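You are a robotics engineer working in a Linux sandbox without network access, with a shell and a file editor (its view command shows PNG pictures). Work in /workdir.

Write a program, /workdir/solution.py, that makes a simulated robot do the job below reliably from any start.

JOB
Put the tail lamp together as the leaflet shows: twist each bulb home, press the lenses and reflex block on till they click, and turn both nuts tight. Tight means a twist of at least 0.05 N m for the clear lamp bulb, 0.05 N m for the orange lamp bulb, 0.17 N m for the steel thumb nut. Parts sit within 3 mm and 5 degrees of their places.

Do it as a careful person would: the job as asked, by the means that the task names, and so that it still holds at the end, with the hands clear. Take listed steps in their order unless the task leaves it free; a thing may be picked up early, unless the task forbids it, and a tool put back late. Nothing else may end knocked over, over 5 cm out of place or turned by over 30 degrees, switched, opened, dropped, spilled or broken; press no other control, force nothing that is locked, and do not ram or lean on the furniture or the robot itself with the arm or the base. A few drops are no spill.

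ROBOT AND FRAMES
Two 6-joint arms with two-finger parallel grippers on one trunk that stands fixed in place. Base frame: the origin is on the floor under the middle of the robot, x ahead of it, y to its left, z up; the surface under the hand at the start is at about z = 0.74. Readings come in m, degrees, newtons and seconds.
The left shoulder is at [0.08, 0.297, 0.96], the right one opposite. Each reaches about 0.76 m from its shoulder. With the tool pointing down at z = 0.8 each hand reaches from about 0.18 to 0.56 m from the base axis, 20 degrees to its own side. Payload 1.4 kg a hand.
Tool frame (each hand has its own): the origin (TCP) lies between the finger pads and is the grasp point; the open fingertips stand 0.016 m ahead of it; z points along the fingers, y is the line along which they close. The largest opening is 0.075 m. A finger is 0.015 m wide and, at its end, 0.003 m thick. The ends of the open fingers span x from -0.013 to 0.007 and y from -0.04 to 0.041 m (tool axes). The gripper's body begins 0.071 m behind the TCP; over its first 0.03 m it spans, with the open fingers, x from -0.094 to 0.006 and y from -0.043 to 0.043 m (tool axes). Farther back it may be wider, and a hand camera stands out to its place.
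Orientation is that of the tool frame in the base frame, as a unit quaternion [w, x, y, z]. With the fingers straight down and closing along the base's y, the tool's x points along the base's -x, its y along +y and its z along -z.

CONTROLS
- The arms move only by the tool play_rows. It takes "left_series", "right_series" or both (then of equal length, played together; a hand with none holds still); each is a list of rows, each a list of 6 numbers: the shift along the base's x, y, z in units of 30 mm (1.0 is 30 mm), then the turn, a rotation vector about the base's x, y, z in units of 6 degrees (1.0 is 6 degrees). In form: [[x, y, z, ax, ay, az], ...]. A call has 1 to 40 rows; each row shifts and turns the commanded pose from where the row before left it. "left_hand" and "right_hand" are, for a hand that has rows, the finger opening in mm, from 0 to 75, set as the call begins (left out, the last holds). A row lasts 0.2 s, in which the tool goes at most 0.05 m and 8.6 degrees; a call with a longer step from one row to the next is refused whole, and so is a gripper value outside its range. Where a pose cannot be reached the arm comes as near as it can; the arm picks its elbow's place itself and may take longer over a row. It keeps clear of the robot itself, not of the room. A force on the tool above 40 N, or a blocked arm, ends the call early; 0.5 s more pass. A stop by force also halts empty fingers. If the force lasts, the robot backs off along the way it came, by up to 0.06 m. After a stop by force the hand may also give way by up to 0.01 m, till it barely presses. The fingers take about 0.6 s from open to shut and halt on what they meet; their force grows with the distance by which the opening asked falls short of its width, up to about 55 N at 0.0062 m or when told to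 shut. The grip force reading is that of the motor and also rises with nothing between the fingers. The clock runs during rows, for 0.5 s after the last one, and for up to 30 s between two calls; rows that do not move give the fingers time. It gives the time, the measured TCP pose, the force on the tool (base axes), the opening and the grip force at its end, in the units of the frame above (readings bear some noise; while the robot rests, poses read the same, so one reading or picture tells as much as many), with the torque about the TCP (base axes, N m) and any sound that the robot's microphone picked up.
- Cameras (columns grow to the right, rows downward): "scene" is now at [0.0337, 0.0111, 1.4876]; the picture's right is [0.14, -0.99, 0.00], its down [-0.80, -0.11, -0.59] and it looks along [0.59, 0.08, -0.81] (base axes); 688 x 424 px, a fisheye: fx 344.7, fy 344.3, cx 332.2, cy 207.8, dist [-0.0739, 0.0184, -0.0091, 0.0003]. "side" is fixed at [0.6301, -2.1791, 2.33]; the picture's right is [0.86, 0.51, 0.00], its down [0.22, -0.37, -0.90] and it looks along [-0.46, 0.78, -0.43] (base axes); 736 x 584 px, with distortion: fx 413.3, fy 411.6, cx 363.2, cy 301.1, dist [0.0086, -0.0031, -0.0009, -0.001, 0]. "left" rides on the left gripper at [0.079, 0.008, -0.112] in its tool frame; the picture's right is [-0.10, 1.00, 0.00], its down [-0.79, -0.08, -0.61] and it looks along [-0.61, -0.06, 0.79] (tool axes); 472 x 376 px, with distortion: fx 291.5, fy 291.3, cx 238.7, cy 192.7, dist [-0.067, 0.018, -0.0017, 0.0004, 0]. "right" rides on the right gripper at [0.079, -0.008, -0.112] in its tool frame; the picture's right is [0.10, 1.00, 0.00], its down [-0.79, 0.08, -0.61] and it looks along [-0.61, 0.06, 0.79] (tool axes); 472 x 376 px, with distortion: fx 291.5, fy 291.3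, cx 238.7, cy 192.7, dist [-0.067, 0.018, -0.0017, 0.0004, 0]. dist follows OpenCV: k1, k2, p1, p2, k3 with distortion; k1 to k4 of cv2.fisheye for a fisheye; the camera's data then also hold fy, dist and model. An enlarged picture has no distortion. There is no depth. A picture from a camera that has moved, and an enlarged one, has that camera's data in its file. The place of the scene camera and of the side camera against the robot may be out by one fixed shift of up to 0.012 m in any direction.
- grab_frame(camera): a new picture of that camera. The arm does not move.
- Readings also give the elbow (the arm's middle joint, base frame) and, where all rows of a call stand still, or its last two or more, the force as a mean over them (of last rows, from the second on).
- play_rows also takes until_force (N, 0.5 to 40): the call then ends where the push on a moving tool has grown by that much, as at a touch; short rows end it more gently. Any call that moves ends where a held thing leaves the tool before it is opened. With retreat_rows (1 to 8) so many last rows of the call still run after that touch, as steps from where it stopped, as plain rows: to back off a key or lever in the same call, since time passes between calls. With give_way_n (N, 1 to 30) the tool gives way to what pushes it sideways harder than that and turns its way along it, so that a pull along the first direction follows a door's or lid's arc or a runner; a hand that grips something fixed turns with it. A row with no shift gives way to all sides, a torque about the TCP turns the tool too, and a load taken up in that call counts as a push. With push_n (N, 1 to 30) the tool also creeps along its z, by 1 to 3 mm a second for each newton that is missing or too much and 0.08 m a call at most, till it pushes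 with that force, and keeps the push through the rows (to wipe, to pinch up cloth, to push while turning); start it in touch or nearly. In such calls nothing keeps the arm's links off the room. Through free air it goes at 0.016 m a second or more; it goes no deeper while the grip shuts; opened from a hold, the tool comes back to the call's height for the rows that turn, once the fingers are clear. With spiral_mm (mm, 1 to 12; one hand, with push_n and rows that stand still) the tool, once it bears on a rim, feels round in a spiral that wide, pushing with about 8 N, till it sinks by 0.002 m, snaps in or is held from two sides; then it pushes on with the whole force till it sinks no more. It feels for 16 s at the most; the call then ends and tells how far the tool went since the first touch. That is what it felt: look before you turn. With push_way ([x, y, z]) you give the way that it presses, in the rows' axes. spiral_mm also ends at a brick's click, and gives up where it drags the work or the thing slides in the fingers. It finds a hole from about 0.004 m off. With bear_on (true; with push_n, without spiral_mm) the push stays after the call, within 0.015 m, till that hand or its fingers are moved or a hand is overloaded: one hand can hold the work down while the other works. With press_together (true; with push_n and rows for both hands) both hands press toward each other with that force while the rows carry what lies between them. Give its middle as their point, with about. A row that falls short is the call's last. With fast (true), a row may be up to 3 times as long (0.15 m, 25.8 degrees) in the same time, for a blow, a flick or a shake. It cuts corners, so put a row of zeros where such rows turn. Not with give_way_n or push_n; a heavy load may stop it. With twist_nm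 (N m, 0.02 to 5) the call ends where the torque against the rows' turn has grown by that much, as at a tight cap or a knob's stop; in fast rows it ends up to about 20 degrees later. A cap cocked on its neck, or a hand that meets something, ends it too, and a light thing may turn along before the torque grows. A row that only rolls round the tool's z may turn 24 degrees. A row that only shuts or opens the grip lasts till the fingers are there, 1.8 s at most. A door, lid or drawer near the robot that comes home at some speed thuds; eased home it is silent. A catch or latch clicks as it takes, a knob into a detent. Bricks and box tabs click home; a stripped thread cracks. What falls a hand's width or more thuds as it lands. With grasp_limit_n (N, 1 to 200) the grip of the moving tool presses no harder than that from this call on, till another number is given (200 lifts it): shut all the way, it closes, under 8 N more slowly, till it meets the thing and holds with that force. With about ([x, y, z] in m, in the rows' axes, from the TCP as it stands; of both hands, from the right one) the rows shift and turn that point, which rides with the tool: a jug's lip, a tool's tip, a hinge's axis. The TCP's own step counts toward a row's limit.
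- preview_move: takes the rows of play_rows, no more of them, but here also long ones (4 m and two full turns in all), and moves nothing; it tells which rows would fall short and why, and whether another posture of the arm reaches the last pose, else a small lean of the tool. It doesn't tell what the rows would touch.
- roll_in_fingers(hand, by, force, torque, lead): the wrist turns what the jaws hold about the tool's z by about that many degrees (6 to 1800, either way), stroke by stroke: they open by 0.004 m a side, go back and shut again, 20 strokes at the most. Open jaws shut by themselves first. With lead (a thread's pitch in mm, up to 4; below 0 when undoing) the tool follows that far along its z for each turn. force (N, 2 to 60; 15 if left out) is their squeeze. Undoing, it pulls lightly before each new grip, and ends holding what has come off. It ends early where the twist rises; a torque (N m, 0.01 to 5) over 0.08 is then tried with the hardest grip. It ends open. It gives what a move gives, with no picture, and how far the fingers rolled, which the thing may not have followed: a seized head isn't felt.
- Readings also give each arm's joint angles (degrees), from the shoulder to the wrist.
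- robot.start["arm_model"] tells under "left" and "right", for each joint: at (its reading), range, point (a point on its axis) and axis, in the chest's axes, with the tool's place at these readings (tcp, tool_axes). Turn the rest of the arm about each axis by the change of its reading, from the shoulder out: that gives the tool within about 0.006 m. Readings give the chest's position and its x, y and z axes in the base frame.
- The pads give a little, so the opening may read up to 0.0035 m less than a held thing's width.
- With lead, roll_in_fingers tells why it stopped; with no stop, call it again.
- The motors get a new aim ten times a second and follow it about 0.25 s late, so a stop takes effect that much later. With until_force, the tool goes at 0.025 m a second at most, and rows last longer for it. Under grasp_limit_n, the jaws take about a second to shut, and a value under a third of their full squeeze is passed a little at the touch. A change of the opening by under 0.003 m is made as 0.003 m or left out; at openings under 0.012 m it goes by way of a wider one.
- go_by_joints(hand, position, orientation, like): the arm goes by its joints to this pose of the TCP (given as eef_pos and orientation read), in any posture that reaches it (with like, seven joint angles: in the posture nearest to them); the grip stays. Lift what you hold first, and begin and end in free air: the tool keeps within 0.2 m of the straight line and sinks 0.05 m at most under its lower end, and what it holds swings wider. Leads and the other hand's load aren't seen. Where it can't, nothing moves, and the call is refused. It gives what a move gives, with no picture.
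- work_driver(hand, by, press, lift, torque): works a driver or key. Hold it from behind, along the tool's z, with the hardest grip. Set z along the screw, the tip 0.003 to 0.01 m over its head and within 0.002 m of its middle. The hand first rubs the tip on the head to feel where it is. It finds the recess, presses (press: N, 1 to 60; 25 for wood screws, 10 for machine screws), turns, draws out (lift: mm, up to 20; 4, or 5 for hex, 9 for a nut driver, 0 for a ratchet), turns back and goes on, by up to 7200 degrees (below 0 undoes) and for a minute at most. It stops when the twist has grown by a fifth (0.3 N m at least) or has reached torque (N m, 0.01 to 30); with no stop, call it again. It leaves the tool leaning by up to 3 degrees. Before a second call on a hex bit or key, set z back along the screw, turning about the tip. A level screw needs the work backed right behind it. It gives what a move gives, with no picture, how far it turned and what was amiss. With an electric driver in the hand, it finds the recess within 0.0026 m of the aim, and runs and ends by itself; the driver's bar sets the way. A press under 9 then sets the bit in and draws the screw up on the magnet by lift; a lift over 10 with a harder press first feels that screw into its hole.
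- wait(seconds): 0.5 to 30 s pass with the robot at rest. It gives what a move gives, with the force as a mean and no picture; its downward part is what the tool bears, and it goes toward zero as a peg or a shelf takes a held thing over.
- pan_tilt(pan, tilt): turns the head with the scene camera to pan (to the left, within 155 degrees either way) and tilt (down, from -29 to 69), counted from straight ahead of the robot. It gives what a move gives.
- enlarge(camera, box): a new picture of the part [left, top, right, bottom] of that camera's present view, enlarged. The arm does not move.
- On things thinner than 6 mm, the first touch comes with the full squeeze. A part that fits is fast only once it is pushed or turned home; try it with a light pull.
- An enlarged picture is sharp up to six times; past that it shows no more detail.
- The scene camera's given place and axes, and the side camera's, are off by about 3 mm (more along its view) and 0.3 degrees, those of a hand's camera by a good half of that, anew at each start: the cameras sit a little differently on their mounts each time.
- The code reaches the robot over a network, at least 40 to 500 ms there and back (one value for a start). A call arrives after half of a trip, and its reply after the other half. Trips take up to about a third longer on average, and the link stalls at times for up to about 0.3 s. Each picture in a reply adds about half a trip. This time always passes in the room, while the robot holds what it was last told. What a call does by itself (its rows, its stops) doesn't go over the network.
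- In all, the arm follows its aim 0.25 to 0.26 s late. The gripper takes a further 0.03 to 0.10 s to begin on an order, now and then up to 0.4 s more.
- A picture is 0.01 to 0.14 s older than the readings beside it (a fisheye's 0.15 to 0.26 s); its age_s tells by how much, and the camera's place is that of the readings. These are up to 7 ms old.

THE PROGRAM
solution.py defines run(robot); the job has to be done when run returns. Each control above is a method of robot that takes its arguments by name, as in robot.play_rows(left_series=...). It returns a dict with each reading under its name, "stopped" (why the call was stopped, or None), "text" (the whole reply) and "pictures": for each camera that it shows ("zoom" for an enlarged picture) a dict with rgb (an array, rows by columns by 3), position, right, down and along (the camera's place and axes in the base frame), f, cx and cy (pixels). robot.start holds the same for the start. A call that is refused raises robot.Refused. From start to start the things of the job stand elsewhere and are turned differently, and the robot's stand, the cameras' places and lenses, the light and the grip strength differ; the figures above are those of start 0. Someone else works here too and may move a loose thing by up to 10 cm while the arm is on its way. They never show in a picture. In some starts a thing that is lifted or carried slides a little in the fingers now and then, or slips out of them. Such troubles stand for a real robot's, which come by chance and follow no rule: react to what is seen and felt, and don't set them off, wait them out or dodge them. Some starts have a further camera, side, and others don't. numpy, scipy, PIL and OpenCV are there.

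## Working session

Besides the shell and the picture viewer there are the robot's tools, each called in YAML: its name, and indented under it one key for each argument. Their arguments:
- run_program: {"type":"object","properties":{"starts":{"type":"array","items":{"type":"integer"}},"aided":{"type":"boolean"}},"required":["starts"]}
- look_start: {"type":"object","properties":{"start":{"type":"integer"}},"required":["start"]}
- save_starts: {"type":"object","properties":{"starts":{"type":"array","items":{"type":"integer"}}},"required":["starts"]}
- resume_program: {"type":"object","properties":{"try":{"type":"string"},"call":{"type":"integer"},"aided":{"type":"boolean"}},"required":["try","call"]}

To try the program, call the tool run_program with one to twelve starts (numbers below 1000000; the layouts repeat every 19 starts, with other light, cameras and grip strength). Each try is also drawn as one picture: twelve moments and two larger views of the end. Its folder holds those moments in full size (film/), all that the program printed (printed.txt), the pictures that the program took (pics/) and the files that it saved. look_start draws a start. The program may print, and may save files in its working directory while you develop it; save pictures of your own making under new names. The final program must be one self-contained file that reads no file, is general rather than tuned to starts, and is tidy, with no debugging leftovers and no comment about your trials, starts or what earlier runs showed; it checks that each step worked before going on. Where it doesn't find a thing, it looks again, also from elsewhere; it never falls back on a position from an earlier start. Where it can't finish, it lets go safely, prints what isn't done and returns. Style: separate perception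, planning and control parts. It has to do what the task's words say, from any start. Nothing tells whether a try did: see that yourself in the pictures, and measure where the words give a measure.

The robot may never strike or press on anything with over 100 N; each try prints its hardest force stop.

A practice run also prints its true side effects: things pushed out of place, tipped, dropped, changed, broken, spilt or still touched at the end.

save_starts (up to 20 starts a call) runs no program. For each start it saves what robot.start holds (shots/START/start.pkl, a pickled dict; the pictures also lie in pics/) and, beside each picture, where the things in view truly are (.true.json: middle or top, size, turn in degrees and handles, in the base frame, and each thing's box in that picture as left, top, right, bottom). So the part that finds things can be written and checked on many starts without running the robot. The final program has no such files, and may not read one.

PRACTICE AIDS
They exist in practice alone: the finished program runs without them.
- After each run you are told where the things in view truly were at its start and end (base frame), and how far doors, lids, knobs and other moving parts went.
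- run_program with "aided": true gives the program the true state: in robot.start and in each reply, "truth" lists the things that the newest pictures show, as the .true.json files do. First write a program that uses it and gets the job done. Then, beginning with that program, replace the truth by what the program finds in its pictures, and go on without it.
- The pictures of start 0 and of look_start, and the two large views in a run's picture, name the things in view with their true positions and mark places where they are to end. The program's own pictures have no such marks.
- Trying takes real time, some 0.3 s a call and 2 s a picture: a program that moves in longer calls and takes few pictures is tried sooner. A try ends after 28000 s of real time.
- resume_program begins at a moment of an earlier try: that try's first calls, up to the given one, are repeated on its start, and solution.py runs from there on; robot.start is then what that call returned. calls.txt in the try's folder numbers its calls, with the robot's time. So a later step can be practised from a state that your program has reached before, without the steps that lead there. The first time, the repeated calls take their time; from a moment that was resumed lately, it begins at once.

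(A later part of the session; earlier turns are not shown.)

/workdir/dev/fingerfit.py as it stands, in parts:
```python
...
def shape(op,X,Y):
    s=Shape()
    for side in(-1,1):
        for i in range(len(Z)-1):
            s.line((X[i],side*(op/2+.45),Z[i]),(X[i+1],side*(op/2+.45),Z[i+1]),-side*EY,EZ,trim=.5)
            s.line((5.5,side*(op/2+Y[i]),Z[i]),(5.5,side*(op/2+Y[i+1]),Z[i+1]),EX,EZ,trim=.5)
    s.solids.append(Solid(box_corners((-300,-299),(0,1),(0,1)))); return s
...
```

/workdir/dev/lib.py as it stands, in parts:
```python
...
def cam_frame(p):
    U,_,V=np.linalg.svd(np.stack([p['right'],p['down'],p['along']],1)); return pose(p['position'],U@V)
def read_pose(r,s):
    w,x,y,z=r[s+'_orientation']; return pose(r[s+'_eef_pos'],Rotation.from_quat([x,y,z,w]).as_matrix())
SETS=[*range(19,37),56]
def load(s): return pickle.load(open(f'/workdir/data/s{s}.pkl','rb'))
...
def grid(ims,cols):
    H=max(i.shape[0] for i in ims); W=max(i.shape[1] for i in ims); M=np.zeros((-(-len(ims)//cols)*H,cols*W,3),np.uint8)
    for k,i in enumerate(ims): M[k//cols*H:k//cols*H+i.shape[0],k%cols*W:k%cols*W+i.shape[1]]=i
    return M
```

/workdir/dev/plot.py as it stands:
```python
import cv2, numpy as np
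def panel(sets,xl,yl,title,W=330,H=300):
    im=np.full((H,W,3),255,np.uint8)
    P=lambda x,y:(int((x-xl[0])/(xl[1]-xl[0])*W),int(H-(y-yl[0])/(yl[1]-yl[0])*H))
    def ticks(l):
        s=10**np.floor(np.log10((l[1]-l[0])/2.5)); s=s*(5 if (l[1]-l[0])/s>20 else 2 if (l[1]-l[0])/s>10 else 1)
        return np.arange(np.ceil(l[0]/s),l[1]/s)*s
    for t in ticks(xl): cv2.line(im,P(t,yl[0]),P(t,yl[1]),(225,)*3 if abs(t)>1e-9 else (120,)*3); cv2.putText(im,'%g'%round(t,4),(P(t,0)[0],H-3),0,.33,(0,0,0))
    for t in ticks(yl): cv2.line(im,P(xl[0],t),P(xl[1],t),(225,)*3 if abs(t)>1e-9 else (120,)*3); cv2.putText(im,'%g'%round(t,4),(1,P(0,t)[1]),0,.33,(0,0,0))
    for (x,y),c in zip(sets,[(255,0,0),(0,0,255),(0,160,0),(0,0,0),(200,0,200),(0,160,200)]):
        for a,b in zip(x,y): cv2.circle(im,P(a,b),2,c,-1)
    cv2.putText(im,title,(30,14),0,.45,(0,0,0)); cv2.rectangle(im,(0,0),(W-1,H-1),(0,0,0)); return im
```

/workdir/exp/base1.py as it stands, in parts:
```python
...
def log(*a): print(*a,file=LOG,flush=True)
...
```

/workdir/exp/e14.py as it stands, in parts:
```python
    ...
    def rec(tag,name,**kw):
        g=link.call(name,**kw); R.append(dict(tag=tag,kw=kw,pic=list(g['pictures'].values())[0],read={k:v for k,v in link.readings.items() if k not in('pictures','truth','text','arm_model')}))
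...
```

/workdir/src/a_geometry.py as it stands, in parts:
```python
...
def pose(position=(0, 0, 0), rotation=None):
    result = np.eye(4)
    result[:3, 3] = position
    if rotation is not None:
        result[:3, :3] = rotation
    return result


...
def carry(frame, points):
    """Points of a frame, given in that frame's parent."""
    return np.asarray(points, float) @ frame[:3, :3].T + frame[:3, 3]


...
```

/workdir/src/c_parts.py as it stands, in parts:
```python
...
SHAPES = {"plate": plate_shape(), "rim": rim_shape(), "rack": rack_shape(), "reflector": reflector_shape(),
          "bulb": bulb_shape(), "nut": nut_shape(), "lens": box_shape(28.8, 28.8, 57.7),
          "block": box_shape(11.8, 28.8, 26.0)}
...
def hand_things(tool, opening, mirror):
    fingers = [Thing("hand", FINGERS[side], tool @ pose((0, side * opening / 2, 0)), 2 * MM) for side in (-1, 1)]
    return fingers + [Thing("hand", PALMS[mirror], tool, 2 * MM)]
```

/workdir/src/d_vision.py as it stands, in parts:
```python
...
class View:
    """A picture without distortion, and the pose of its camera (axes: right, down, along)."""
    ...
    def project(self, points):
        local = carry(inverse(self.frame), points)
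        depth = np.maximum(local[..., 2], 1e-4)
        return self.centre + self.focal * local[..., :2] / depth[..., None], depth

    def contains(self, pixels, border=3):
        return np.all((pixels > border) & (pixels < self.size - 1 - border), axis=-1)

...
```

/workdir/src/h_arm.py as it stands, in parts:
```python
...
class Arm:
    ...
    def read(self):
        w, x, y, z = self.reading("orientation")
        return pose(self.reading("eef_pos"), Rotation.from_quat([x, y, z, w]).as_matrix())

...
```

run_program:
  starts: [27]
  aided: true

```text
start 27: the program ran to its end; ended at 27 s after 14 calls; force stops 0; side effects: none; picture: runs/023_start27/film.png
truly, at the start (base frame, m): lamp back plate middle [0.592, -0.05, 0.758], turned -91.0 degrees; lamp reflector middle [0.569, 0.211, 0.751], turned -16.0 degrees; lamp reflector middle [0.427, -0.092, 0.751], turned -161.0 degrees; lamp reflector middle [0.451, 0.338, 0.751], turned 26.0 degrees; lamp reflector middle [0.408, 0.032, 0.751], turned -172.0 degrees; lamp rim middle [0.727, -0.067, 0.746], turned -87.0 degrees; clear lamp bulb middle [0.445, -0.316, 0.751], turned 177.0 degrees; orange lamp bulb middle [0.498, 0.22, 0.751], turned 129.0 degrees; clear lamp bulb middle [0.676, 0.17, 0.751], turned -22.0 degrees; clear lamp bulb middle [0.498, 0.13, 0.751], turned 150.0 degrees; red lens middle [0.577, -0.498, 0.769], turned -38.0 degrees; orange lens middle [0.468, -0.43, 0.769], turned 16.0 degrees; clear lens middle [0.565, -0.316, 0.769], turned -92.0 degrees; red lens middle [0.447, -0.204, 0.769], turned -69.0 degrees; red reflex block middle [0.641, -0.314, 0.753], turned -9.0 degrees; steel thumb nut middle [0.69, 0.23, 0.748], turned -54.0 degrees
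truly, at the end (base frame, m): lamp back plate middle [0.592, -0.05, 0.758], turned -91.0 degrees; lamp reflector middle [0.569, 0.211, 0.751], turned -16.0 degrees; lamp reflector middle [0.427, -0.092, 0.751], turned -161.0 degrees; lamp reflector middle [0.451, 0.338, 0.751], turned 26.0 degrees; lamp reflector middle [0.408, 0.032, 0.751], turned -172.0 degrees; lamp rim middle [0.727, -0.067, 0.746], turned -87.0 degrees; clear lamp bulb middle [0.445, -0.316, 0.751], turned 177.0 degrees; orange lamp bulb middle [0.498, 0.22, 0.751], turned 129.0 degrees; clear lamp bulb middle [0.676, 0.17, 0.751], turned -22.0 degrees; clear lamp bulb middle [0.498, 0.13, 0.751], turned 150.0 degrees; red lens middle [0.577, -0.498, 0.769], turned -38.0 degrees; orange lens middle [0.468, -0.43, 0.769], turned 16.0 degrees; clear lens middle [0.565, -0.316, 0.769], turned -92.0 degrees; red lens middle [0.447, -0.204, 0.769], turned -69.0 degrees; red reflex block middle [0.641, -0.314, 0.753], turned -9.0 degrees; steel thumb nut middle [0.69, 0.23, 0.748], turned -54.0 degrees
```

```bash
cd /workdir && cat > dev/t.py <<'E'
exec(open('/workdir/dev/lib.py').read())
D=pickle.load(open('runs/023_start27/rec.pkl','rb')); ims=[]
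for r in D['R']:
    if r['tag']!='z': continue
    v=View(r['pic'],cam_frame(r['pic'])); im=(255*(v.rgb[...,::-1]/255.)**.6).astype(np.uint8).copy()
    for t in hand_things(read_pose(r['read'],'left'),r['read']['left_opening'],1):
        for s in t.shape.solids: cv2.polylines(im,[cv2.convexHull(v.project(carry(t.frame,s.corners))[0].astype(np.int32))],True,(0,255,0),1)
    ims.append(im)
cv2.imwrite('view/a.png',grid(ims,2))
E
python3 dev/t.py
```

```text
(no output)
```

View /workdir/view/a.png

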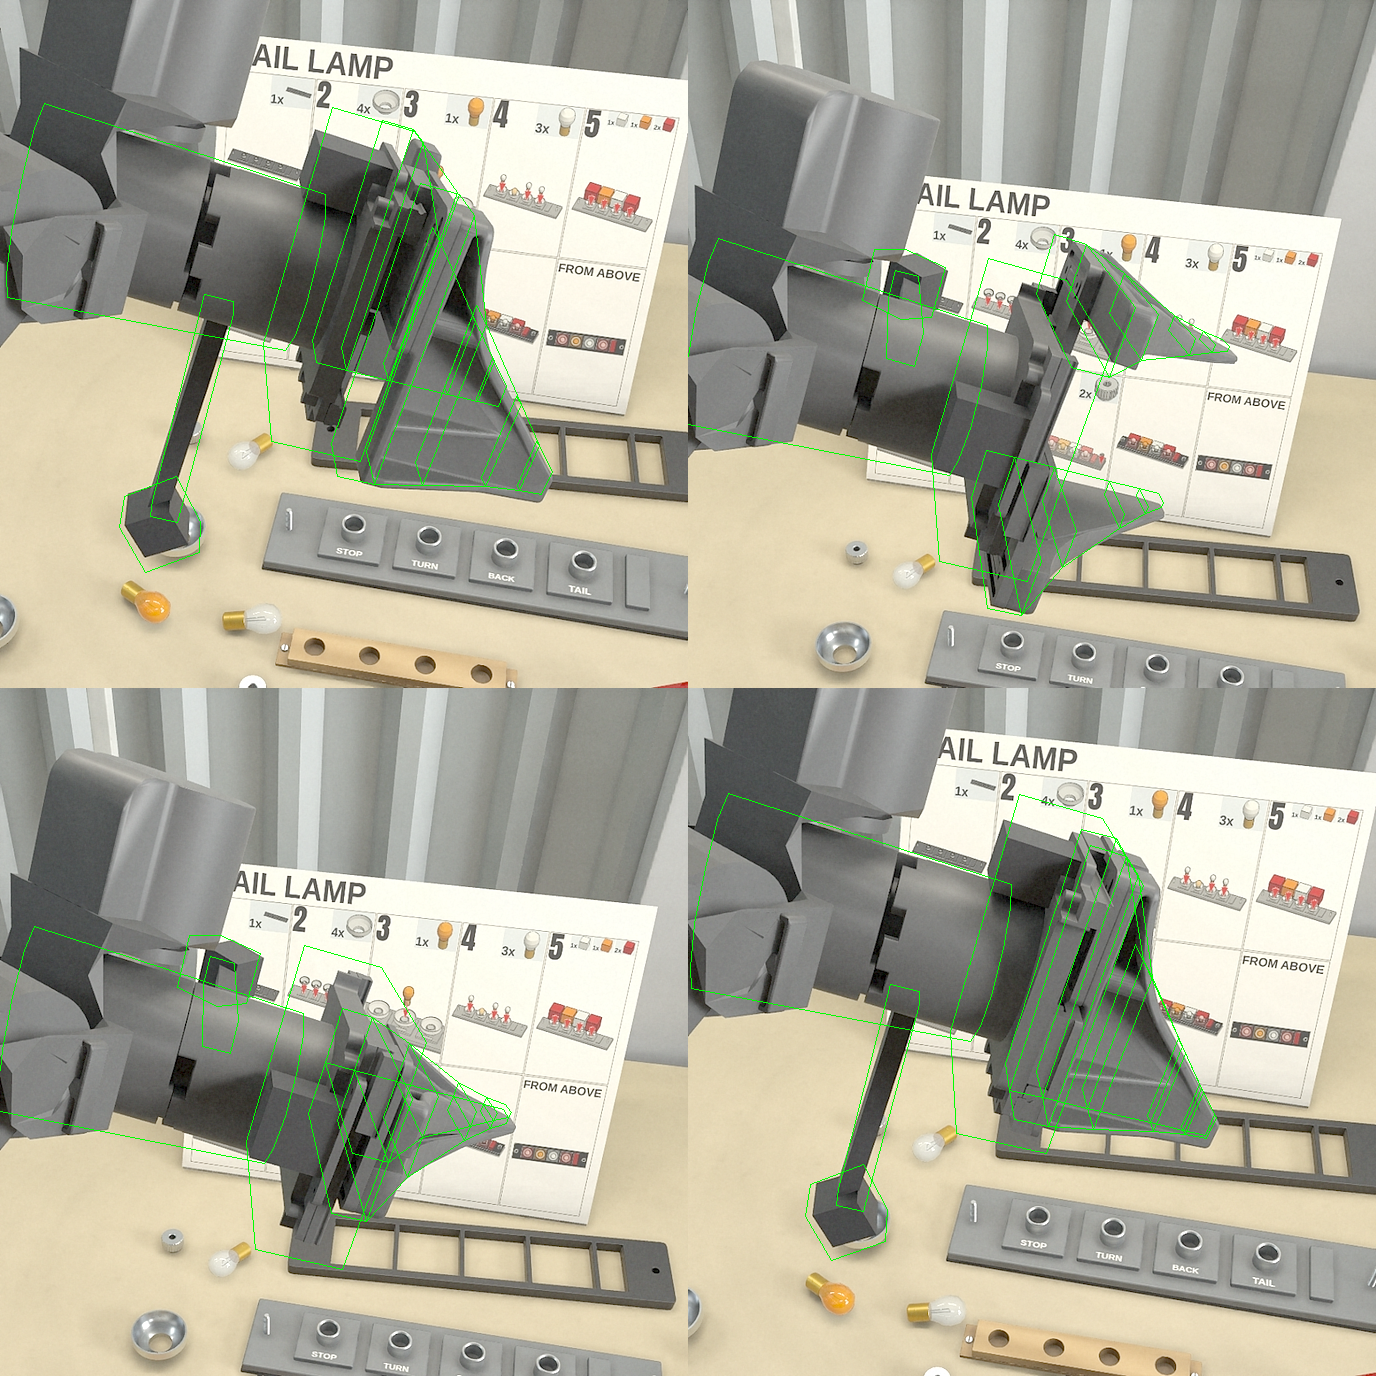

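```bash
cd /workdir && cat > dev/t.py <<'E'
exec(open('/workdir/dev/lib.py').read())
def overhead(views,low,high,step):
    eye=views[0].eye; f=(eye[2]-.74)/step; R=np.array([[0,-1,0],[-1,0,0],[0,0,-1.]]).T
    size=((np.array(high)-low)/step).astype(int)[::-1]; c=((np.array(high)-eye[:2])/step)[::-1]
    K=lambda f,c: np.array([[f,0,c[0]],[0,f,c[1]],[0,0,1]])
    tot=np.zeros((*size[::-1],4),np.float32)
    for v in views:
        H=K(f,c)@R.T@v.frame[:3,:3]@np.linalg.inv(K(v.focal,v.centre))
        w=np.outer(*[np.minimum(np.minimum(np.arange(n),np.arange(n)[::-1])/40,1) for n in v.size[::-1]])*(v.focal/1000)**8
        tot+=cv2.warpPerspective(np.dstack([v.rgb*w[...,None],w]).astype(np.float32),H,tuple(size))
    return View(dict(rgb=tot[...,:3]/(tot[...,3:]+1e-9),f=f,cx=c[0],cy=c[1]),pose(eye,R))
from plot import panel
ims=[]; pts={}
for s in SETS:
    D=load(s); T=[r for r in D['R'] if r['tag']=='tile']; F=cam_frame(D['R'][0]['pic'])
    v=overhead([View(r['pic'],F) for r in T],(.15,-.8),(.85,.65),.001)
    tr={tuple(x['centre']):x for r in T for x in (r['truth']['things'] if isinstance(r['truth'],dict) else r['truth'])}
    pickle.dump(list(tr.values()),open(f'data/t{s}.pkl','wb'))
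    lg=np.log(v.smooth+6); ok=(lg[...,0]-lg[...,2]>.12)&(v.smooth.mean(2)>90); tab=np.median(lg[ok],0); d=lg-tab
    a=d[...,0]-d[...,1]; b=d[...,2]-d[...,1]; L=d.mean(2)
    print(s,len(tr),np.exp(tab)-6,[x['name'] for x in tr.values() if x['name'].split()[-1] not in SHAPES])
    for x in tr.values():
        p=(v.project(np.array(x['centre'])+np.random.uniform(-1,1,(12,3))*min(x['size'][:2])*[.35,.35,0])[0]).astype(int); p=p[v.contains(p)]
        pts.setdefault(x['name'],[]).append(np.stack([m[p[:,1],p[:,0]] for m in (a,b,L)],1))
    if s in(22,35): ims+=[np.clip(v.rgb[...,::-1],0,255)[50:560,150:1250],np.clip(np.dstack([128+b*300,128-a*300,128+a*300-b*150]),0,255)[50:560,150:1250]]
P={k:np.vstack(v) for k,v in pts.items()}
g=[['red lens','red reflex block','orange lens','orange lamp bulb'],['clear lens','clear lamp bulb'],['lamp reflector','steel thumb nut'],['lamp back plate','lamp rim']]
row=np.hstack([panel([(P[n][:,0],P[n][:,1]) for n in ns],(-.5,2.5) if i==0 else (-.5,.5),(-2,1) if i==0 else (-1.2,.8),str(ns)[:40],366) for i,ns in enumerate(g)]+[panel([(P[n][:,2],P[n][:,1]) for n in ns],(-2.2,.7),(-.4,.8),'L',366) for ns in (g[2]+['clear lens'],g[3])])
M=grid(ims,2); cv2.imwrite('view/a.png',cv2.resize(np.vstack([M[:,:2196],row]),None,fx=.85,fy=.85,interpolation=cv2.INTER_AREA))
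E
cd /workdir; PYTHONPATH=dev python3 dev/t.py
```

```text
Traceback (most recent call last):
  File "/workdir/dev/t.py", line 1, in <module>
    exec(open('/workdir/dev/lib.py').read())
    ~~~~^^^^^^^^^^^^^^^^^^^^^^^^^^^^^^^^^^^^
  File "<string>", line 3, in <module>
  File "/workdir/src/a_geometry.py", line 4, in <module>
    import cv2
ModuleNotFoundError: No module named 'cv2'
```

View /workdir/view/a.png

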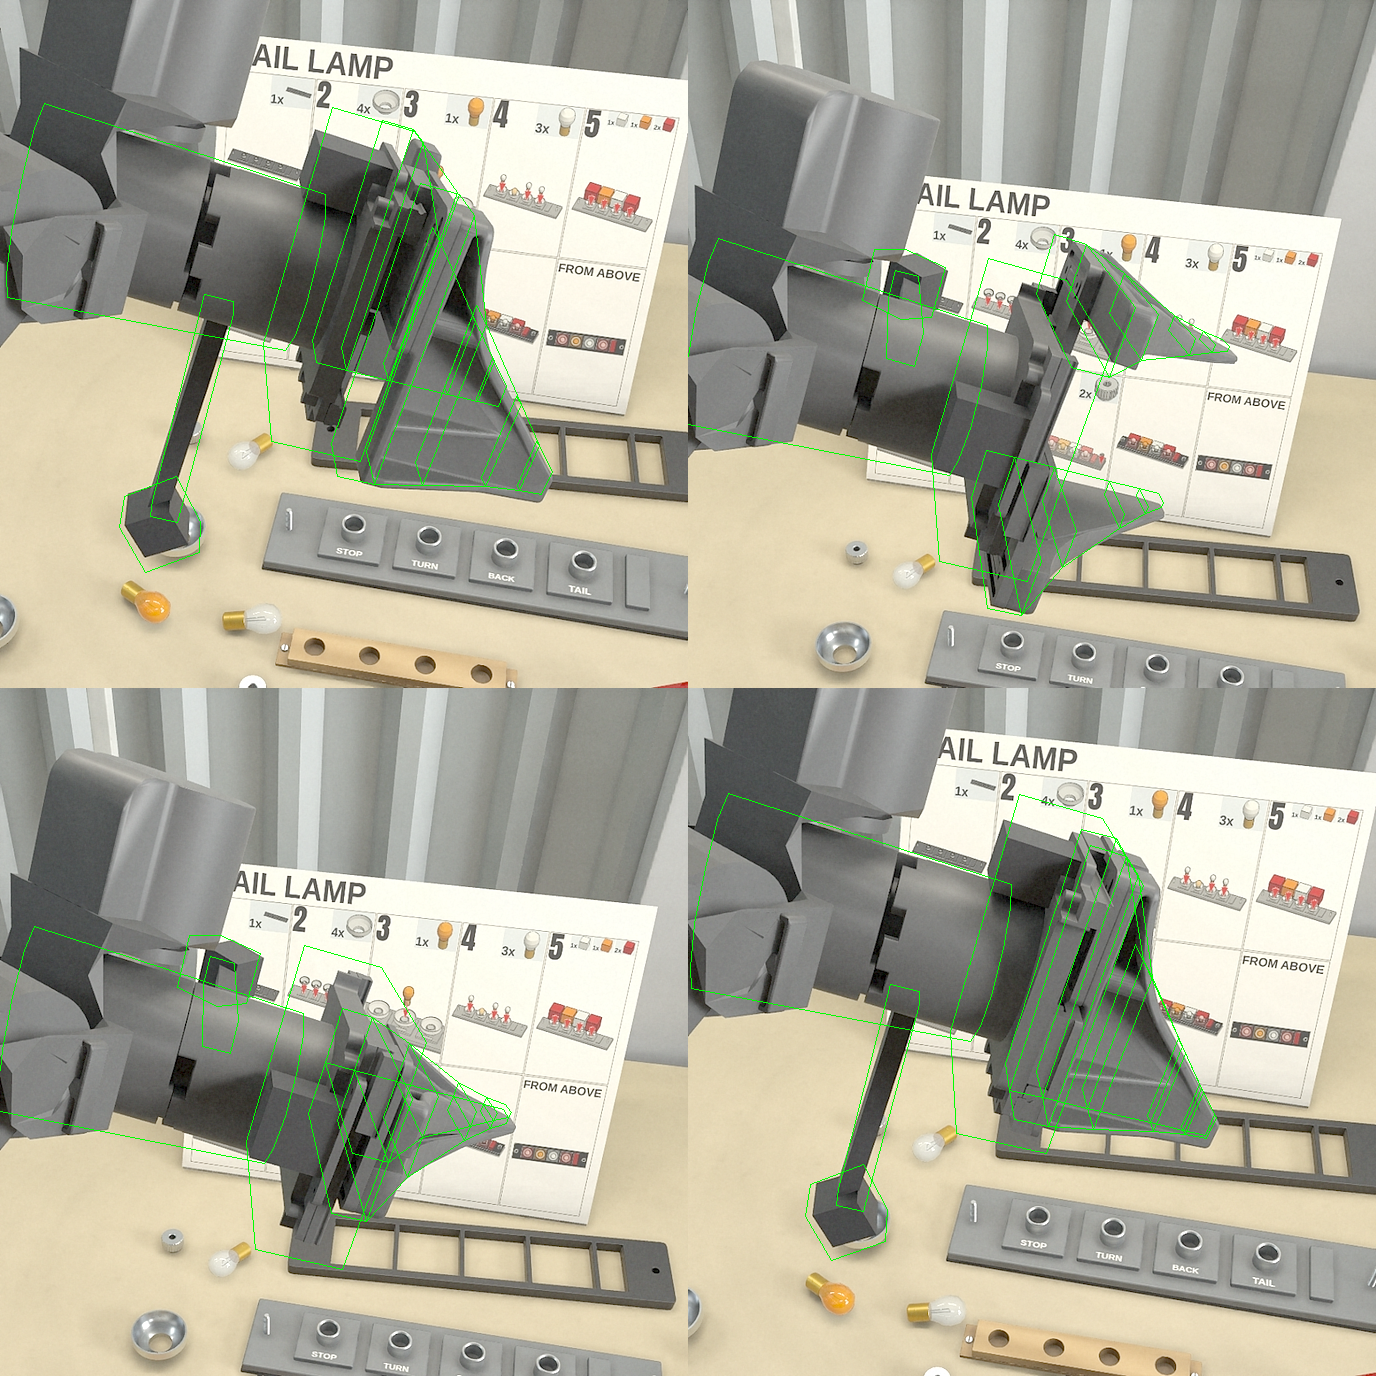

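```bash
cd /workdir; rm -f view/a.png; python3 dev/t.py
```

```text
19 16 [140.8 128.1  98.2] []
20 16 [177.1 156.1 116.8] []
21 16 [175.2 157.8 118.4] []
22 16 [170.9 161.4 125.7] []
23 16 [171.8 156.3 120.2] []
24 17 [176.7 162.7 131.5] []
25 16 [179.3 168.1 134.8] []
26 16 [167.6 151.1 117.7] []
27 16 [206.6 186.1 140.6] []
28 16 [158.9 147.8 118.7] []
29 16 [183.3 180.4 146.2] []
30 16 [137.8 130.  100.2] []
31 16 [158.7 149.1 115.1] []
32 16 [159.  146.9 114.2] []
33 17 [161.4 149.5 120.4] []
34 16 [161.9 153.3 119.7] []
35 16 [178.9 167.9 131.5] []
36 16 [166.2 150.3 117.7] []
56 16 [160.2 150.1 115.8] []
```

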